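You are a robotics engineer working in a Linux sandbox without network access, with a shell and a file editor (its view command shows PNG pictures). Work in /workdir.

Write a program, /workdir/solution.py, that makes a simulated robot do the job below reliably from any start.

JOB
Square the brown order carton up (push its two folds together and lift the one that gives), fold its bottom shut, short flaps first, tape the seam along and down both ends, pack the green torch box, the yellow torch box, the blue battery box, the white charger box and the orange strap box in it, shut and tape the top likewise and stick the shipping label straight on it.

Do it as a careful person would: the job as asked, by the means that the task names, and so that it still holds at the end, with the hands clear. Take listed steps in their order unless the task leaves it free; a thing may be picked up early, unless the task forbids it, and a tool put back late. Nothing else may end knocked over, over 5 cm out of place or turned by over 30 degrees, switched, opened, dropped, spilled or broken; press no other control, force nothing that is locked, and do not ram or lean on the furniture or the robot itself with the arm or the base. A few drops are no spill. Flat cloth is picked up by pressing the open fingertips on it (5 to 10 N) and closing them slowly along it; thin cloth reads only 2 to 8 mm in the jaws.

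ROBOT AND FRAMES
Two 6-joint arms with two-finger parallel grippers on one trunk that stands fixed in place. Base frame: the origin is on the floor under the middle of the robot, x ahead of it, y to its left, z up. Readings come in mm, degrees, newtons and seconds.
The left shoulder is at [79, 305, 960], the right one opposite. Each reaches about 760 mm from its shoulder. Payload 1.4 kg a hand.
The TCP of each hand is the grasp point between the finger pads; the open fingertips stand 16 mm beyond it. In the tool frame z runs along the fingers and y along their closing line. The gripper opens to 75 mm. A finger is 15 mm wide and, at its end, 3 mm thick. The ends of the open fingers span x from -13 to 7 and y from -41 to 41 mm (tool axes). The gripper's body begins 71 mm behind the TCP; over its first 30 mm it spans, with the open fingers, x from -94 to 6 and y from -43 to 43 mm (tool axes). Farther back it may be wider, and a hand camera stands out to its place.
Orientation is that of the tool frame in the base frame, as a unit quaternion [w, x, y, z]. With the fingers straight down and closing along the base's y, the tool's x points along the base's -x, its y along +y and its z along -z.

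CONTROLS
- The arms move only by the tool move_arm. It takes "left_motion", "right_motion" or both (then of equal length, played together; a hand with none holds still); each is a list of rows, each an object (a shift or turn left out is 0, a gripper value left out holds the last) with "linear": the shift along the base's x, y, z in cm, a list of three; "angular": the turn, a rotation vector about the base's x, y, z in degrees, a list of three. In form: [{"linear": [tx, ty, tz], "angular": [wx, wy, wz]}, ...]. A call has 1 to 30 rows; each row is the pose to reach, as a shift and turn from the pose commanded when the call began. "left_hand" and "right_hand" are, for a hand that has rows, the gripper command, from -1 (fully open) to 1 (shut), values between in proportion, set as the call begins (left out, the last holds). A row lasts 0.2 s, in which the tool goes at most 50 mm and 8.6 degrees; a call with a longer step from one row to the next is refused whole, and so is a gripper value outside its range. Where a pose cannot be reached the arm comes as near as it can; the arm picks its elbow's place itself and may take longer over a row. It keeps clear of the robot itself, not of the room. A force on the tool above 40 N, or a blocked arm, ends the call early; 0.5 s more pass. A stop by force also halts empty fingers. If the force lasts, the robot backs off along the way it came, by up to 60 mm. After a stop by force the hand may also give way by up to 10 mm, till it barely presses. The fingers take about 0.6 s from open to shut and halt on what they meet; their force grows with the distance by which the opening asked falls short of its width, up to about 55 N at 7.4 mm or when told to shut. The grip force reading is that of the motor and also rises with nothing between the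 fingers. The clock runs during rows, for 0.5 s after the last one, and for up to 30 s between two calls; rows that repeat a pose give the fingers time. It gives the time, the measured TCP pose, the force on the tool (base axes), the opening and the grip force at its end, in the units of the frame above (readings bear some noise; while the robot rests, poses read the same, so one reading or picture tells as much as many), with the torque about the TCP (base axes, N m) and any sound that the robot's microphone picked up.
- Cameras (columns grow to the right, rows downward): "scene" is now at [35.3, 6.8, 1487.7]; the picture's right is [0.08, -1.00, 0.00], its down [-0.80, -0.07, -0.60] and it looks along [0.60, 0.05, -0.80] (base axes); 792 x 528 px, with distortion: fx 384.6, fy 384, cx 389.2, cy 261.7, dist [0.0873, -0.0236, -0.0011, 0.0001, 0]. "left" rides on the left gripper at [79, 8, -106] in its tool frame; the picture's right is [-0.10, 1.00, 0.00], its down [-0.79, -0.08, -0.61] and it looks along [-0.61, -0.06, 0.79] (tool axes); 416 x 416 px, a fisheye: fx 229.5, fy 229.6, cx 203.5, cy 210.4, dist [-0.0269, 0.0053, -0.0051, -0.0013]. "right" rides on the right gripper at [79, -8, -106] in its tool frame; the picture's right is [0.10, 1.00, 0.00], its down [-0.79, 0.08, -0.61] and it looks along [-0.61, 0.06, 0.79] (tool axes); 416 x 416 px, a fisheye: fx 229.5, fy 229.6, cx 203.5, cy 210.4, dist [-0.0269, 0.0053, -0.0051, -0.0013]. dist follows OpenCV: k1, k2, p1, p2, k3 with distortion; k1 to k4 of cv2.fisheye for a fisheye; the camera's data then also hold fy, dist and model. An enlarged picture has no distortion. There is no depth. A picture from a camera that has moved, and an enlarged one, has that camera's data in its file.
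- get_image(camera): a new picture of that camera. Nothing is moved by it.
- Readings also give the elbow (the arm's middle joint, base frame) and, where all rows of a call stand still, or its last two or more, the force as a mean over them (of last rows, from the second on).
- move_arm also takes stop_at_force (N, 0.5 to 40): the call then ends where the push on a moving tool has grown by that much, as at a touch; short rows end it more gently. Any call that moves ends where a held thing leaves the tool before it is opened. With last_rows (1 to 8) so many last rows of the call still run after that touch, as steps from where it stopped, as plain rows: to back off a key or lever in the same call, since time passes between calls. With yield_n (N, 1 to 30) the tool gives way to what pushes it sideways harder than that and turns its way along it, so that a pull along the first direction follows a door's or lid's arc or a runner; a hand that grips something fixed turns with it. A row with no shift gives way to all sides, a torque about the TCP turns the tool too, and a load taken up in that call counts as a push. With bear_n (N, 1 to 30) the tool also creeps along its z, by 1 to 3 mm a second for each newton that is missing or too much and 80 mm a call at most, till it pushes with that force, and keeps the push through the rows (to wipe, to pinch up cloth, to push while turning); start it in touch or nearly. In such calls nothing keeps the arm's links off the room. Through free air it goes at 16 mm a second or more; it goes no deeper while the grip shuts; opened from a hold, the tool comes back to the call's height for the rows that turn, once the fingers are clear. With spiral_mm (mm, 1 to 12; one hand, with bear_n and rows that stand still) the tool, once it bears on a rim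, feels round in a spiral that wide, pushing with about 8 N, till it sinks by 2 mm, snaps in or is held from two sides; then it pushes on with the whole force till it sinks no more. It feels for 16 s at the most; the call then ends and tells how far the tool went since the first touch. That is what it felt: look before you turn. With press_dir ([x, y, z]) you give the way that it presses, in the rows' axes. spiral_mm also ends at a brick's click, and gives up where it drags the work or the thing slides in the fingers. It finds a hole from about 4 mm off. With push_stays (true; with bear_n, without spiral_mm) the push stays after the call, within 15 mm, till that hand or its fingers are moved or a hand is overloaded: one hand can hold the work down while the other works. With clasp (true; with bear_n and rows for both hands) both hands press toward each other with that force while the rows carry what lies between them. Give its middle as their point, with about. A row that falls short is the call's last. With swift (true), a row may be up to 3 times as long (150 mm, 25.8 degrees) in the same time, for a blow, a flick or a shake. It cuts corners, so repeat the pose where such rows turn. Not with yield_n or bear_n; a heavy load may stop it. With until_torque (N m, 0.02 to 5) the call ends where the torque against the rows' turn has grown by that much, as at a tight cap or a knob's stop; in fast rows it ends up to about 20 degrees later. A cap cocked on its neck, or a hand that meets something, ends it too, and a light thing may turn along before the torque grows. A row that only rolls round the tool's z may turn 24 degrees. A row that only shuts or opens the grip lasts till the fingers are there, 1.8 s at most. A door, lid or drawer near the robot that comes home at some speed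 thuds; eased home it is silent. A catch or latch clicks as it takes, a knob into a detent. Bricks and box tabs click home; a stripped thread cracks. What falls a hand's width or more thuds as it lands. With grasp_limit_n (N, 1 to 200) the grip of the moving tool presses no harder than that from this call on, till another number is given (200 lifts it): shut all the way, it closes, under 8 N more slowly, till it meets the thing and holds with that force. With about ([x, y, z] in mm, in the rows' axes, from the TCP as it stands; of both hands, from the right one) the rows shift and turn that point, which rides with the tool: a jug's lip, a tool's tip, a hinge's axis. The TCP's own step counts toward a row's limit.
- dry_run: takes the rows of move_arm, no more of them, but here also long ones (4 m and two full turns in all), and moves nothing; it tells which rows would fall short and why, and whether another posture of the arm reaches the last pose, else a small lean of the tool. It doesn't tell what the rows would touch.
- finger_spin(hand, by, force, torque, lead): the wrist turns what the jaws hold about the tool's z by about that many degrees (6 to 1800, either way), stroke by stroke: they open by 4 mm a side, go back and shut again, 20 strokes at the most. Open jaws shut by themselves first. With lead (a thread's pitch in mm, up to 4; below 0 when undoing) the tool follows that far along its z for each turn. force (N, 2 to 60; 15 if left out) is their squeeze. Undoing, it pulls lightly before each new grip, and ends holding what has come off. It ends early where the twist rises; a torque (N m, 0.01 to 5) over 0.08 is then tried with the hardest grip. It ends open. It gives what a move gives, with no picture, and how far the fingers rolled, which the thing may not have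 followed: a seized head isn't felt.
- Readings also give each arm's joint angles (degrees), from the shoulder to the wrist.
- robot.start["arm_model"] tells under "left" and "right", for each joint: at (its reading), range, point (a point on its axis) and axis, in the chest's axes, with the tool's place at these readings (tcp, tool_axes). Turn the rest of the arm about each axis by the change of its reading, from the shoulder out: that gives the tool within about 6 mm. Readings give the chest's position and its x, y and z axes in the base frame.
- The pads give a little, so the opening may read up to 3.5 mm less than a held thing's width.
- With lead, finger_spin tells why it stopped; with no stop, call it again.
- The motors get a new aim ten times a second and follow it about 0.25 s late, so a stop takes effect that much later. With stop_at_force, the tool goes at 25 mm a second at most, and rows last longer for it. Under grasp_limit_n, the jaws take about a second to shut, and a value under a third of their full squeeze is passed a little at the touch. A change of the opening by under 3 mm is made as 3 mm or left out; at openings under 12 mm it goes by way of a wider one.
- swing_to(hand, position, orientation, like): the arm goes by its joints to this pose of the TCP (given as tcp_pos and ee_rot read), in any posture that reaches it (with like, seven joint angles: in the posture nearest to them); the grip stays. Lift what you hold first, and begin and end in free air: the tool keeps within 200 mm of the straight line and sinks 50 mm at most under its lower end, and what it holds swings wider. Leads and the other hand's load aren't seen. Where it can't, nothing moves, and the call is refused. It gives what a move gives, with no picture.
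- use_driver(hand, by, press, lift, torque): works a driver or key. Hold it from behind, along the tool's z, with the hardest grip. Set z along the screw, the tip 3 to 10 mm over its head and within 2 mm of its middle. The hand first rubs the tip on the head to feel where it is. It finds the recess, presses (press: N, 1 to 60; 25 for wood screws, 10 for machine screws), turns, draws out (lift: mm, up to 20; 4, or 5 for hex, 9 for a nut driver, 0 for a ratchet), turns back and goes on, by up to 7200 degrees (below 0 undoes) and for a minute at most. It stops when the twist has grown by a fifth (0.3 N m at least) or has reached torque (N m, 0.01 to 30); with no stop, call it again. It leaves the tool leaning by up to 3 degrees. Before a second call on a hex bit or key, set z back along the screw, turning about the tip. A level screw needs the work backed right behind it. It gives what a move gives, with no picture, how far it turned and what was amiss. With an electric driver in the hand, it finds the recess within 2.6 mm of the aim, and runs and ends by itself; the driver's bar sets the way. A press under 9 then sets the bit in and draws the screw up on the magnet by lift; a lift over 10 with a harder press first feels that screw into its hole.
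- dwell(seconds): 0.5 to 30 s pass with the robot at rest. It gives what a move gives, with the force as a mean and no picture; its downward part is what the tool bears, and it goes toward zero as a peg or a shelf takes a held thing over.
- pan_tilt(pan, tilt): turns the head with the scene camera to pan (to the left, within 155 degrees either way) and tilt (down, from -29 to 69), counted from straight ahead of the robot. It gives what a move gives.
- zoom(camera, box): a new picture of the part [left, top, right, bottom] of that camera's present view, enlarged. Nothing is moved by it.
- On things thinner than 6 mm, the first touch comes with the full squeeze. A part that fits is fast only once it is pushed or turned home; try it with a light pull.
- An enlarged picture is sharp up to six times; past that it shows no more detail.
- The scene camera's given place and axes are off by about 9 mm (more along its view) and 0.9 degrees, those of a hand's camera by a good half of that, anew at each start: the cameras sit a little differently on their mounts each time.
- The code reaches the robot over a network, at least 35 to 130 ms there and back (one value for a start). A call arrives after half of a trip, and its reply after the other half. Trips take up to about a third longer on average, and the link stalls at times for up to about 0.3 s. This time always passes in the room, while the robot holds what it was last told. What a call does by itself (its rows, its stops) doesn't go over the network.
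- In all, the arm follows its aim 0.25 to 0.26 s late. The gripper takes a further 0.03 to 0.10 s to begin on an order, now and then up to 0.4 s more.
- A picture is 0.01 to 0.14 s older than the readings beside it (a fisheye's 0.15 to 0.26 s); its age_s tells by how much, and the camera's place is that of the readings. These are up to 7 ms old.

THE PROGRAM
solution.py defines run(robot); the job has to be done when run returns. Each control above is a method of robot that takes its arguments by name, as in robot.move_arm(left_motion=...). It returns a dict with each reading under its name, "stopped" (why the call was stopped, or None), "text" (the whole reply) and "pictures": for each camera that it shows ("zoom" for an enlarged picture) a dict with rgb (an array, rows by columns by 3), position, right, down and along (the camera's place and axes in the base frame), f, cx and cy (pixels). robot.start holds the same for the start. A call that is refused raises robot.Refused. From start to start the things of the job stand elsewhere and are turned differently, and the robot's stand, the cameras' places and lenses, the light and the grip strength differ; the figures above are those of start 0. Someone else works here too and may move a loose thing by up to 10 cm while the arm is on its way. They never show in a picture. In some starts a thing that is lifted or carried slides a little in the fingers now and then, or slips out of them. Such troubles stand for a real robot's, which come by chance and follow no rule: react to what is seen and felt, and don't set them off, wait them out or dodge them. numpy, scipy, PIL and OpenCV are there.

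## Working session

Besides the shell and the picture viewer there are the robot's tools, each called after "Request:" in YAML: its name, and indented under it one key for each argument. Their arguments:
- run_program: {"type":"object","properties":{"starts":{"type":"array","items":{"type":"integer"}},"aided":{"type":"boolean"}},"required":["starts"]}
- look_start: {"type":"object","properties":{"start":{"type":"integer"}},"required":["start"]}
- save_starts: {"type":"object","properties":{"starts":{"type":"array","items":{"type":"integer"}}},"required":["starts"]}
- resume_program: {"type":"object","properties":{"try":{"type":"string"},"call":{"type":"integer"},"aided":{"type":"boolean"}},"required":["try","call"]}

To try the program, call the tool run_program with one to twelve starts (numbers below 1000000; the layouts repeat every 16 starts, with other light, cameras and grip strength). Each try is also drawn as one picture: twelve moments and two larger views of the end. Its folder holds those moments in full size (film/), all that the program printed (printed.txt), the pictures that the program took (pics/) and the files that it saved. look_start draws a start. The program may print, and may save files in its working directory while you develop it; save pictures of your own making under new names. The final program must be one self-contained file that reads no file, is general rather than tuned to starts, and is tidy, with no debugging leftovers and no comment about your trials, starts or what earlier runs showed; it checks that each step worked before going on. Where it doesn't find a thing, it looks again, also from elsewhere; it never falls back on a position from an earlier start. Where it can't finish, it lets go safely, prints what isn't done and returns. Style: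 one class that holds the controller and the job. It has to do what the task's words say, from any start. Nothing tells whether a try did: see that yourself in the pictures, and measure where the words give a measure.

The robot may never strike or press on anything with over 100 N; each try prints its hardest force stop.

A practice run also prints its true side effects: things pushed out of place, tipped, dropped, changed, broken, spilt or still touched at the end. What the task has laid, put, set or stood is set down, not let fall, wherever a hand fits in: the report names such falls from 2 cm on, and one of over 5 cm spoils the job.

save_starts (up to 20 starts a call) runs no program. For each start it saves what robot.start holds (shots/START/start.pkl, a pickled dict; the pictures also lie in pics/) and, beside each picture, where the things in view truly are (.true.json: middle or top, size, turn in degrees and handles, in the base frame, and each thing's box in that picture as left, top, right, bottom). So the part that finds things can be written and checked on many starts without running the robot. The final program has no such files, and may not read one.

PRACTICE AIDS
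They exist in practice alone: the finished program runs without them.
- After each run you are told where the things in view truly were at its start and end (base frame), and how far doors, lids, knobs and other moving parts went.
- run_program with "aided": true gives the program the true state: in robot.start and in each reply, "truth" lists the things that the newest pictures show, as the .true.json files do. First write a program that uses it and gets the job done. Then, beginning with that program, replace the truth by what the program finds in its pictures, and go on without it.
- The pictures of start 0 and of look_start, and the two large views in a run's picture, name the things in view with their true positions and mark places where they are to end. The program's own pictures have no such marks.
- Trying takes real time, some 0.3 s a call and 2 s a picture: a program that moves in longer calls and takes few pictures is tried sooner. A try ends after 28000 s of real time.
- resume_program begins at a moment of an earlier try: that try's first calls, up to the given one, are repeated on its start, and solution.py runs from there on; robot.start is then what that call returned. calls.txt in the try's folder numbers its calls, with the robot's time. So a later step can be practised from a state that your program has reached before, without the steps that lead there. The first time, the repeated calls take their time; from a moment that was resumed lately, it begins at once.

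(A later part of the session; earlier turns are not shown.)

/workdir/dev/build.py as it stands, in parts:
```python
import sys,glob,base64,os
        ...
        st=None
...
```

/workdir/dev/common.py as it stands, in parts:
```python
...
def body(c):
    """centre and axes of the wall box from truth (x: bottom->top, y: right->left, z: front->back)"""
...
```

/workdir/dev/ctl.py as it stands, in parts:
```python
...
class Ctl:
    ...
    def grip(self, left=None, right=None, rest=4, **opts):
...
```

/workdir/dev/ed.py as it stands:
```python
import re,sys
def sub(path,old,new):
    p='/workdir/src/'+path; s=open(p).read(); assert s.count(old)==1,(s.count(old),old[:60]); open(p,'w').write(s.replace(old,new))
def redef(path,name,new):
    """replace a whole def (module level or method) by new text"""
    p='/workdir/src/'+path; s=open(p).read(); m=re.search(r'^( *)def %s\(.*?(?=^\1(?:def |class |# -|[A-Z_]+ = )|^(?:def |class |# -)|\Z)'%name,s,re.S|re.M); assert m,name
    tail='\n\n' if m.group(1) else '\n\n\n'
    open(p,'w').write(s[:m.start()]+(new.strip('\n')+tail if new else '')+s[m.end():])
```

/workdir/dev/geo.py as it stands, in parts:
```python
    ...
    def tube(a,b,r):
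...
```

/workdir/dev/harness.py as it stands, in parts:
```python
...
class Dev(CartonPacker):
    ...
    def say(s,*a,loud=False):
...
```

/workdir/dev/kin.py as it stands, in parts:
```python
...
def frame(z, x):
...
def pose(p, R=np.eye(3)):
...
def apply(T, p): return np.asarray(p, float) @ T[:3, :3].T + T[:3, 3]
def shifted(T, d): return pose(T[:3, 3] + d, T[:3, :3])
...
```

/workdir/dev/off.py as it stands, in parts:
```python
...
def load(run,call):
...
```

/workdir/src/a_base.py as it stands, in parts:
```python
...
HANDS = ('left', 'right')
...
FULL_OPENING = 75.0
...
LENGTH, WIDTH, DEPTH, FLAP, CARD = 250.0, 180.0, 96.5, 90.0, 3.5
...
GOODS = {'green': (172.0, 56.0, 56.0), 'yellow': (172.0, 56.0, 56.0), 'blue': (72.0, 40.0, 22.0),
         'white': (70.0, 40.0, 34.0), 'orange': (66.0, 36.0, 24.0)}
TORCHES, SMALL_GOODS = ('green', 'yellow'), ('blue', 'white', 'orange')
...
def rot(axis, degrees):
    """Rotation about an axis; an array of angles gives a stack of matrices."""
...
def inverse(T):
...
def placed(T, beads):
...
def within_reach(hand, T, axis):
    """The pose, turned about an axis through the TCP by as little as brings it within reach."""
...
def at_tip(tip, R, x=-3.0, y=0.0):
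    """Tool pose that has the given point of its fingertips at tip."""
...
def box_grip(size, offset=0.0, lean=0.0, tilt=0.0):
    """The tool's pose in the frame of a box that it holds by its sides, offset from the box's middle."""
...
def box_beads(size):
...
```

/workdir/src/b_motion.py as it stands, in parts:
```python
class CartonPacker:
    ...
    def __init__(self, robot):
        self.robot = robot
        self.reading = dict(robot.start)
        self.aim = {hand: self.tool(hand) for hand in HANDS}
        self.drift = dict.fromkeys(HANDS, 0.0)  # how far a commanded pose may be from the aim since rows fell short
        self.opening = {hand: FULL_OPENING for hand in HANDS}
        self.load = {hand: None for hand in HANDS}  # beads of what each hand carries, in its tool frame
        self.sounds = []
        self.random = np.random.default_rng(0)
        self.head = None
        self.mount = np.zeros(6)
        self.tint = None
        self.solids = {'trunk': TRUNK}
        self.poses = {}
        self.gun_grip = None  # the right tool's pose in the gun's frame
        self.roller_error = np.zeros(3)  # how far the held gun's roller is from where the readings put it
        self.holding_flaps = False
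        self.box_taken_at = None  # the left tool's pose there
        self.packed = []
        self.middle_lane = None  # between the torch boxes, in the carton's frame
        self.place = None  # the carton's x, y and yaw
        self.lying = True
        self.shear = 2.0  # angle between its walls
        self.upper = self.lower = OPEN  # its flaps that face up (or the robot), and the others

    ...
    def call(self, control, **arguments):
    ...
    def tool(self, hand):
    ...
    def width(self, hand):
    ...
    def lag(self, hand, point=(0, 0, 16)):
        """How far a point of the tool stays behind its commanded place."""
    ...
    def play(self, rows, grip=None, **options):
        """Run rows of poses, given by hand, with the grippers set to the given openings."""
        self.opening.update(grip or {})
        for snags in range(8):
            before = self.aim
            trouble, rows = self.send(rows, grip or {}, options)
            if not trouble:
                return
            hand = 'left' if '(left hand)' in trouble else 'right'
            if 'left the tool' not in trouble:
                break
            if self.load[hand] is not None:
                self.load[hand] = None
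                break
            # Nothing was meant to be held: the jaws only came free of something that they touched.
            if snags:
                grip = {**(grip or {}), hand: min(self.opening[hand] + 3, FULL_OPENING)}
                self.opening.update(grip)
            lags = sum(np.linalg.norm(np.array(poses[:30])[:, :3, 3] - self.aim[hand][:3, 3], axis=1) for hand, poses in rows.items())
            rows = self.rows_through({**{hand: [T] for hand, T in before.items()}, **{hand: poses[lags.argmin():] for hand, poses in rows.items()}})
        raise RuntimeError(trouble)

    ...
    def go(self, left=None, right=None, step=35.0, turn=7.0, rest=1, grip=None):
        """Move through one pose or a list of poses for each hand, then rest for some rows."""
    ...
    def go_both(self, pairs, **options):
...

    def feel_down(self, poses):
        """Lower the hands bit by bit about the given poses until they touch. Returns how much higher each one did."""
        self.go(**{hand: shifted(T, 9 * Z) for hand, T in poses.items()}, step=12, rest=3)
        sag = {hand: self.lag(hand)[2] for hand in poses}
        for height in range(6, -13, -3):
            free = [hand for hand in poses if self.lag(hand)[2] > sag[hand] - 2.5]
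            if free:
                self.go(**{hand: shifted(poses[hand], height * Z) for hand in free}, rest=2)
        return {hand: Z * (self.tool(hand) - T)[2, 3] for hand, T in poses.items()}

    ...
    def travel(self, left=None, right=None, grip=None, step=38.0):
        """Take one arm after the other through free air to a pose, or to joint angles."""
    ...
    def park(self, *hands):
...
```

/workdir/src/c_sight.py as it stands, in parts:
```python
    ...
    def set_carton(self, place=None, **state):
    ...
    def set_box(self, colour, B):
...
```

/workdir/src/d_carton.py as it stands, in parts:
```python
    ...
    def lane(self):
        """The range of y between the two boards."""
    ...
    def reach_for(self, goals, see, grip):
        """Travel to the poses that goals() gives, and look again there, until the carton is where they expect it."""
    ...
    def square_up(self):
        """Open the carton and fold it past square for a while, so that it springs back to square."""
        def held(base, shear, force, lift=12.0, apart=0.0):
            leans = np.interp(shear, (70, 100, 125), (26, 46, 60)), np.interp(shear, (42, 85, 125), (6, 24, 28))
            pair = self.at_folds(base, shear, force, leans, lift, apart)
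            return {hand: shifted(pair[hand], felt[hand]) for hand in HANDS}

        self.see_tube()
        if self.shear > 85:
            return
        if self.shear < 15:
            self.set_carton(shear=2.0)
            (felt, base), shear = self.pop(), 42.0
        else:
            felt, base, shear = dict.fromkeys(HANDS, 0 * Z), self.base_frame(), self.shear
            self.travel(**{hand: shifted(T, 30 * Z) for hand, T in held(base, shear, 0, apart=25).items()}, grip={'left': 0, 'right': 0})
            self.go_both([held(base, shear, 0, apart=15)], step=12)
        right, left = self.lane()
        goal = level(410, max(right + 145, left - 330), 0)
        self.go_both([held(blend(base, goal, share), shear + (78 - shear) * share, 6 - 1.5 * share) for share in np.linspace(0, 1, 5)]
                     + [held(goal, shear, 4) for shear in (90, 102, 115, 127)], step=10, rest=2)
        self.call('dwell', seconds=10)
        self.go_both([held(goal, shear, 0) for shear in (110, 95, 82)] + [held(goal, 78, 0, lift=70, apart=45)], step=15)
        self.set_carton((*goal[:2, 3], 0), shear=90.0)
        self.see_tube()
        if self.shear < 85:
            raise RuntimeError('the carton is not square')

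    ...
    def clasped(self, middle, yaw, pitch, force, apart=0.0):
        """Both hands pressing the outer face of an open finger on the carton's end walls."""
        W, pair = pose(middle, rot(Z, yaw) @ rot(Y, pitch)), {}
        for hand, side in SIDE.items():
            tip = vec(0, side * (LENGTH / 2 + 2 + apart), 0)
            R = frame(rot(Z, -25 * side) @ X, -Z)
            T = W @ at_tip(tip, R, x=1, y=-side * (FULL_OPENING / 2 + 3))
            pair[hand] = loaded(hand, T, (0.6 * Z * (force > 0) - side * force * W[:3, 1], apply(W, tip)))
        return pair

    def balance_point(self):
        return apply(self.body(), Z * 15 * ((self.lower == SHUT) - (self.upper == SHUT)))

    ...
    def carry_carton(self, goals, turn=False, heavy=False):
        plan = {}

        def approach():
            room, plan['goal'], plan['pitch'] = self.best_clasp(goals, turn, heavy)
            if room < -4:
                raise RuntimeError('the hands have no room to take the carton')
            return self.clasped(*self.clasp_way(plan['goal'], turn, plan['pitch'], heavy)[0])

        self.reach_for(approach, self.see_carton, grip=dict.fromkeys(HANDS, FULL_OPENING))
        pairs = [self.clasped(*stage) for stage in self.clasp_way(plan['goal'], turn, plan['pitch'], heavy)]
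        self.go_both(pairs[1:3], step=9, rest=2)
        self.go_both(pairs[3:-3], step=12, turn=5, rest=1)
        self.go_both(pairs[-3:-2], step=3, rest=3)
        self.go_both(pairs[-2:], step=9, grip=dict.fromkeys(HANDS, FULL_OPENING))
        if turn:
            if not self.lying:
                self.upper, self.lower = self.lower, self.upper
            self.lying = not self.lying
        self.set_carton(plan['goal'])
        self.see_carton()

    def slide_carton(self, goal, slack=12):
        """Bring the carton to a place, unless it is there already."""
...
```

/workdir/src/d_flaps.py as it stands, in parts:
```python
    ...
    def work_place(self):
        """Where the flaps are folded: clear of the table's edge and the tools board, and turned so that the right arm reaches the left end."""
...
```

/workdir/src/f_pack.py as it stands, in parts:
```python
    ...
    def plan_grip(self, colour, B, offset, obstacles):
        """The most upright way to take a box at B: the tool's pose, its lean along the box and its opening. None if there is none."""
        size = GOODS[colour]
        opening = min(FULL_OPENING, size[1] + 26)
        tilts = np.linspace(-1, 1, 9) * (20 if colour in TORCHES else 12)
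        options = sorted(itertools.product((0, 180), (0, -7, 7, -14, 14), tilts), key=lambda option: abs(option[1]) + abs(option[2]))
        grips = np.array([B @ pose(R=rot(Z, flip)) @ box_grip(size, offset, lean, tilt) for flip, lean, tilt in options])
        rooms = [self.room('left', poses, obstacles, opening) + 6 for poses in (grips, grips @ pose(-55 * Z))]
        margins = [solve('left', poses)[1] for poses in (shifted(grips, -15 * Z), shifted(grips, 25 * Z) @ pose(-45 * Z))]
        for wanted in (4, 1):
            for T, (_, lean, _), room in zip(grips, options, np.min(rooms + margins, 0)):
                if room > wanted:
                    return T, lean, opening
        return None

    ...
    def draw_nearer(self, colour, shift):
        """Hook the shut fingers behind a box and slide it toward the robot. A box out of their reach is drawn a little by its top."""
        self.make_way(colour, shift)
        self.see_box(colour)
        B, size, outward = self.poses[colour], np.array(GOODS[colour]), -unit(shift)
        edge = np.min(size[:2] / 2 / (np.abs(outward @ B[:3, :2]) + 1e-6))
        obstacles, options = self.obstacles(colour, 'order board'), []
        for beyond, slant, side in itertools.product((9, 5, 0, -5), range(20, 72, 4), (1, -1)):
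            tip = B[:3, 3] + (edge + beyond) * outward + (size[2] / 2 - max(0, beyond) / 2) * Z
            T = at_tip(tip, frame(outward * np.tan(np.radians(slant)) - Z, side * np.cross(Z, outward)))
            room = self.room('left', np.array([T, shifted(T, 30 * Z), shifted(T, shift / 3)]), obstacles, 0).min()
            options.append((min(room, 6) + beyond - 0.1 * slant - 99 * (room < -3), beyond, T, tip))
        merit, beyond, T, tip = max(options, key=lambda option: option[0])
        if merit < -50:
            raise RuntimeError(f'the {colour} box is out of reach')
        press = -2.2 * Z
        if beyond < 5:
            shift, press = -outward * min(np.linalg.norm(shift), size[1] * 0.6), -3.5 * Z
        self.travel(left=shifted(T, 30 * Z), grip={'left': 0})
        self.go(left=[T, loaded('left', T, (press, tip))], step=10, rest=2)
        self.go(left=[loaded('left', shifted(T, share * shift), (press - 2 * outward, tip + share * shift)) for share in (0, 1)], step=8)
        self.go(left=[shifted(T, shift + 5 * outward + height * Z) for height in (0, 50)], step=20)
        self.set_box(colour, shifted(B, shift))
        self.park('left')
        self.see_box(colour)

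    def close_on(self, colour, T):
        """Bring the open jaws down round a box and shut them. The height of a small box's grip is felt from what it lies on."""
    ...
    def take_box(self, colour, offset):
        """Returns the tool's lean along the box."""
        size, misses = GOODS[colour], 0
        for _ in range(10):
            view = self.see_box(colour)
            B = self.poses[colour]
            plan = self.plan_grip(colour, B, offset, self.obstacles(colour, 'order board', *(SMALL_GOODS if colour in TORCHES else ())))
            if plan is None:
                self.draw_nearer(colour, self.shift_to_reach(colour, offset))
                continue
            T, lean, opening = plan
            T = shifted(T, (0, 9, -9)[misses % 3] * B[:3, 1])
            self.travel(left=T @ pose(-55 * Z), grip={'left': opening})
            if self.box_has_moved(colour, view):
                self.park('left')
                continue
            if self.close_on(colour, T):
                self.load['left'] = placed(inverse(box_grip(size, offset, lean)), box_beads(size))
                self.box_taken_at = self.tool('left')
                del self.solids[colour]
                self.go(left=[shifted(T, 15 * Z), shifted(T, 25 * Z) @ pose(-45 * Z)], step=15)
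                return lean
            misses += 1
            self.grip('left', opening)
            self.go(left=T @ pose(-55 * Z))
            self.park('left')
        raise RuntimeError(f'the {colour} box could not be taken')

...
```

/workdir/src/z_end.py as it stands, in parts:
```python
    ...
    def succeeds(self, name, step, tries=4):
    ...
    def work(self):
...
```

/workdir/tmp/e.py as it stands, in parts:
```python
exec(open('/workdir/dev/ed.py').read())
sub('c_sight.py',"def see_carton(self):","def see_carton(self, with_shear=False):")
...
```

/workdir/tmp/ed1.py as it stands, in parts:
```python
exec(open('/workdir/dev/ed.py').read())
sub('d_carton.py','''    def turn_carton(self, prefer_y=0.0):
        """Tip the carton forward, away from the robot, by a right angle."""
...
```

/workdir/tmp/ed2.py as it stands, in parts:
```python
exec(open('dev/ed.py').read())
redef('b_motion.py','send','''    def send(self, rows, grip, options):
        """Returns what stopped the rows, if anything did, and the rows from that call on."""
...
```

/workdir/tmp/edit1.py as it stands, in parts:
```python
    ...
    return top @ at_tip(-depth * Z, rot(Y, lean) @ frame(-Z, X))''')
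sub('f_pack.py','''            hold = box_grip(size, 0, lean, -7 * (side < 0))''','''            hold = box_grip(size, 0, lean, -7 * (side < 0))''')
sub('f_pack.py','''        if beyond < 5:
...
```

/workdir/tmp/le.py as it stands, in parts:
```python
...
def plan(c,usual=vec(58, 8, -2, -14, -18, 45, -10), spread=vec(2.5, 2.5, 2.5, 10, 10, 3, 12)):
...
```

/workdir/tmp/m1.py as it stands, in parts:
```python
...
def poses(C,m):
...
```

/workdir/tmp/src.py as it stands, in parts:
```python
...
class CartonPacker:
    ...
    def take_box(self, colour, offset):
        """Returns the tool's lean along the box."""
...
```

```bash
cd /workdir; cat > tmp/e1.py <<'E'
exec(open('dev/ed.py').read())
redef('b_motion.py','feel_down','''
    def feel_down(self, poses, step=3.0):
        """Lower the hands step by step about the given poses until they touch. Returns how much higher each one did."""
        self.go(**{hand: shifted(T, 3 * step * Z) for hand, T in poses.items()}, step=12, rest=3)
        sag = {hand: self.lag(hand)[2] for hand in poses}
        for height in step * np.arange(2, -5, -1):
            free = [hand for hand in poses if self.lag(hand)[2] > sag[hand] - 0.84 * step]
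            if free:
                self.go(**{hand: shifted(poses[hand], height * Z) for hand in free}, rest=2)
        return {hand: Z * (self.tool(hand) - T)[2, 3] for hand, T in poses.items()}
''')
sub('b_motion.py','''            if self.load[hand] is not None:
                self.load[hand] = None
                break
''','''            if self.load[hand] is not None:
                self.call('dwell', seconds=1.5)
                if self.width(hand) < 12:
                    self.load[hand] = None
                break
''')
sub('b_motion.py','''        self.holding_flaps = False
''','''        self.droop = dict.fromkeys(HANDS, 0.0)  # how far the fingertips of a hand that points ahead are below the readings
        self.holding_flaps = False
''')
sub('d_carton.py','''            T = W @ at_tip(tip, R, x=1, y=-side * (FULL_OPENING / 2 + 3))
''','''            T = W @ at_tip(tip, R, x=1, y=-side * (FULL_OPENING / 2 + 3))
            T = shifted(T, self.droop[hand] * np.cos(np.radians(pitch - 25)) * Z)
''')
sub('d_carton.py','''    def balance_point(self):''','''    def gauge_droop(self):
        """Feel the top of the lying tube. Clasped off its middle, it would shear or swing round."""
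        def on_top(height):
            return self.clasped(apply(self.body(), X * (WIDTH / 2 + CARD + 5 + height)), self.place[2], 25, 0, apart=-28)

        self.reach_for(lambda: on_top(50), self.see_carton, grip=dict.fromkeys(HANDS, FULL_OPENING))
        above, felt = on_top(50), self.feel_down(on_top(3), step=8)
        self.go_both([above], step=15)
        self.droop = {hand: self.droop[hand] + np.clip(felt[hand][2] + 3, -25, 35) for hand in HANDS}

    def balance_point(self):''')
sub('d_carton.py','''        right, left = self.lane()
        middle = (right + left) / 2
''','''        if self.lower == self.upper:
            self.gauge_droop()
        right, left = self.lane()
        middle = (right + left) / 2
''')
sub('d_carton.py','''        self.set_carton(plan['goal'])
''','''        self.set_carton(plan['goal'], shear=90.0)
''')
sub('f_pack.py','''        tilts = np.linspace(-1, 1, 9) * (20 if colour in TORCHES else 12)
''','''        tilts = np.linspace(-11, 11, 9)  # jaws that are tilted more only wedge on a box's edges
''')
sub('f_pack.py','''        self.travel(left=shifted(T, 30 * Z), grip={'left': 0})
        self.go(left=[T, loaded''','''        shift = shift - 16 * outward  # the soft arm and the slack of the hook take up that much
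        self.travel(left=shifted(T, 30 * Z), grip={'left': 0})
        self.go(left=[T, loaded''')
sub('f_pack.py','''        self.set_box(colour, shifted(B, shift))
''','''        self.set_box(colour, shifted(B, shift + 16 * outward))
''')
sub('f_pack.py','''            if self.close_on(colour, T):
                self.load['left'] = placed(inverse(box_grip(size, offset, lean)), box_beads(size))
                self.box_taken_at = self.tool('left')
                del self.solids[colour]
                self.go(left=[shifted(T, 15 * Z), shifted(T, 25 * Z) @ pose(-45 * Z)], step=15)
                return lean
''','''            if self.close_on(colour, T):
                self.box_taken_at = self.tool('left')
                self.go(left=shifted(T, 15 * Z), step=5, rest=3)
                if self.width('left') > min(size) - 6:
                    self.load['left'] = placed(inverse(box_grip(size, offset, lean)), box_beads(size))
                    del self.solids[colour]
                    self.go(left=shifted(T, 25 * Z) @ pose(-45 * Z), step=15)
                    return lean
''')
E
python3 tmp/e1.py; python3 - <<'E'
import glob
for r in ('158_start80','158_start77','158_start75','158_start68','158_start83'):
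    n=sorted(int(f.split('_')[-1][:-4]) for f in glob.glob('/workdir/runs/%s/state_*.pkl'%r)); print(r,len(n),n[:3],n[-3:])
E
cat dev/off.py | head -50; timeout 550 python3 tmp/t6.py | cut -c1-260
```

```text
158_start80 33 [0, 1, 2] [30, 31, 32]
158_start77 39 [0, 1, 2] [36, 37, 38]
158_start75 33 [0, 1, 2] [30, 31, 32]
158_start68 37 [0, 1, 2] [34, 35, 38]
158_start83 33 [0, 1, 2] [30, 31, 32]
# offline: state + picture of a call
import sys,glob,pickle,json,re,os
sys.path.insert(0,'/workdir/dev')
from build import source
exec(source())
np.set_printoptions(precision=2,suppress=True,linewidth=200)
from picn import pics_of
def load(run,call):
    c=CartonPacker.__new__(CartonPacker); vars(c).update(pickle.load(open('/workdir/runs/%s/state_%d.pkl'%(run,call),'rb'))); return c

def view_of(run,call,c):
    f=pics_of(run)[call]; j=json.load(open(f[:-3]+'json')); v={k:np.array(x) if isinstance(x,list) else x for k,x in j.items()}
    v['rgb']=cv2.imread(f)[...,::-1].copy(); return remounted(v,c.mount)
import time
class Fake:
    """ideal arms: they reach every row"""
    class Refused(Exception): pass
    def __init__(s):
        s.T={h:forward(h,PARKED) for h in HANDS}; s.w={h:0. for h in HANDS}; s.hook=None; s.clock=0.; s.start=s.reply()
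    def reply(s):
        r=dict(stopped=None,text='',clock=s.clock)
        for h in HANDS:
            x,y,z,w=Rotation.from_matrix(s.T[h][:3,:3]).as_quat(); r.update({h+'_tcp_pos':s.T[h][:3,3].copy(),h+'_ee_rot':[w,x,y,z],h+'_grip_width':s.w[h],h+'_joint angles':[0]*7,h+'_ft_force':[0,0,0]})
        return r
    def move_arm(s,**k):
        A=dict(s.T); hands=[h for h in HANDS if h+'_motion' in k]
        for h in hands:
            if h+'_hand' in k: s.w[h]=(1-k[h+'_hand'])*37.5
        for i in range(len(k[hands[0]+'_motion'])):
            for h in hands:
                row=k[h+'_motion'][i]; s.T[h]=pose(A[h][:3,3]+10*np.array(row['linear']),from_rotvec(row['angular'])@A[h][:3,:3])
            s.clock+=.2
            if s.hook: s.hook(hands)
        s.clock+=.5; return s.reply()
    def __getattr__(s,n): return lambda **k:s.reply()
0 70.0 draw y 75/75,draw g 75/75,g 0/8,y 0/0,b 0/0,w 0/0,o 0/0 11s take_box:1885: white=-11
1 70.0 g 0/0,y 0/5,draw b 75/75,b 0/8,draw w 85/85,w 0/5,draw o 145/145,o 0/5 10s take_box:1885: ik=5; travel:1842: ik=5; draw_nearer:1843: order board=-8; draw_nearer:1844: order board=-10; draw_nearer:1845: order board=-2
2 70.0 g 0/0,y 0/0,b 0/2,w 0/5,draw o 55/55,o 0/8 9s draw_nearer:1844: order board=-7
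3 70.0 g -14/11,y 0/5,b 0/0,w 0/0,o 0/0 8s take_box:1885: ik=4; travel:1920: ik=5
4 70.0 draw y 152/152,draw g 145/145,g 0/11,y 0/0,b 0/5,w 0/8,o 0/0 10s travel:1842: ik=5; draw_nearer:1843: ik=4; draw_nearer:1844: ik=4 blue=-2 white=-6 yellow=-25; draw_nearer:1845: yellow=-12; take_box:1885: blue=-2 white=-13 orange=-1
5 70.0 g 0/8,y 0/0,b 0/0,w 0/0,o 0/0 7s 
6 70.0 g 0/0,y 0/0,b 0/0,w 0/0,o 0/0 7s 
7 70.0 g 0/0,draw y 25/25,y 0/10,draw b 125/125,b 0/5,draw w 125/125,w 0/5,draw o 185/185,o 0/5 9s take_box:1885: ik=4; travel:1920: ik=5; draw_nearer:1843: order board=-15; draw_nearer:1844: order board=-22; draw_nearer:1845: order board=-2
8 70.0 draw y 31/31,draw g 35/35,g -7/11,y 0/2,b 0/0,w 0/0,o 0/0 8s travel:1875: ik=4; descend:752: ik=4; descend:755: ik=4; close_on:1860: ik=4; take_box:1881: ik=4; take_box:1885: ik=4
9 70.0 g 0/5,y 0/0,b 0/0,w 0/0,o 0/0 7s take_box:1885: ik=4; travel:1920: ik=5
10 70.0 g 0/0,y 7/2,b 0/10,draw w 85/85,w 7/8,draw o 75/75,o 7/8 9s take_box:1885: ik=4; travel:1920: ik=5; draw_nearer:1844: order board=-10
11 70.0 draw y 35/35,draw g 45/45,g 14/8,y 14/0,b 0/0,draw o 61/61,draw w 95/95,w 14/0,o 0/0 12s travel:1842: ik=4; draw_nearer:1844: order board=-1; take_box:1885: ik=5
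12 70.0 g 0/0,y 0/0,b 0/0,w 0/0,o 0/0 10s 
13 70.0 draw y 42/42,draw g 45/45,g -7/11,y 0/10,b 7/2,w 0/0,o 0/0 10s travel:1875: ik=2; descend:752: ik=2; descend:755: ik=2; close_on:1860: ik=2; take_box:1881: ik=2; take_box:1885: ik=2 white=-2; travel:1920: ik=5
14 70.0 g 0/2,y 0/0,b 0/0,w 0/0,o 0/0 10s 
15 70.0 g 0/11,y 0/0,b 0/0,w 0/0,o 0/0 9s 
```

```bash
cd /workdir; cat > dev/e99.py <<'E'
def main(c):
    c.work(); c.say('DROOP',{h:round(float(v),1) for h,v in c.droop.items()},c.place,c.shear,loud=True)
    c.succeeds('slide',lambda:c.slide_carton(c.work_place())); c.say('SLID',c.place,c.shear,loud=True)
    for k in GOODS:
        def one():
            c.park(); c.say('TAKE',k); c.take_box(k,0 if k in TORCHES else 18*(1 if k=='white' else -1))
            T=within_reach('left',pose((c.place[0],c.place[1]+20,1110),rot(Z,90)@frame(-Z,X)),-Y); c.travel(left=T,step=30); c.load['left']=None; c.grip('left',75); c.packed0=1
            c.park('left'); c.grip('left',40,rest=1,grasp_limit_n=200)
        if not c.succeeds('take '+k,one): break
E
python3 dev/build.py exp=dev/e99.py until=4
```

```text
(no output)
```

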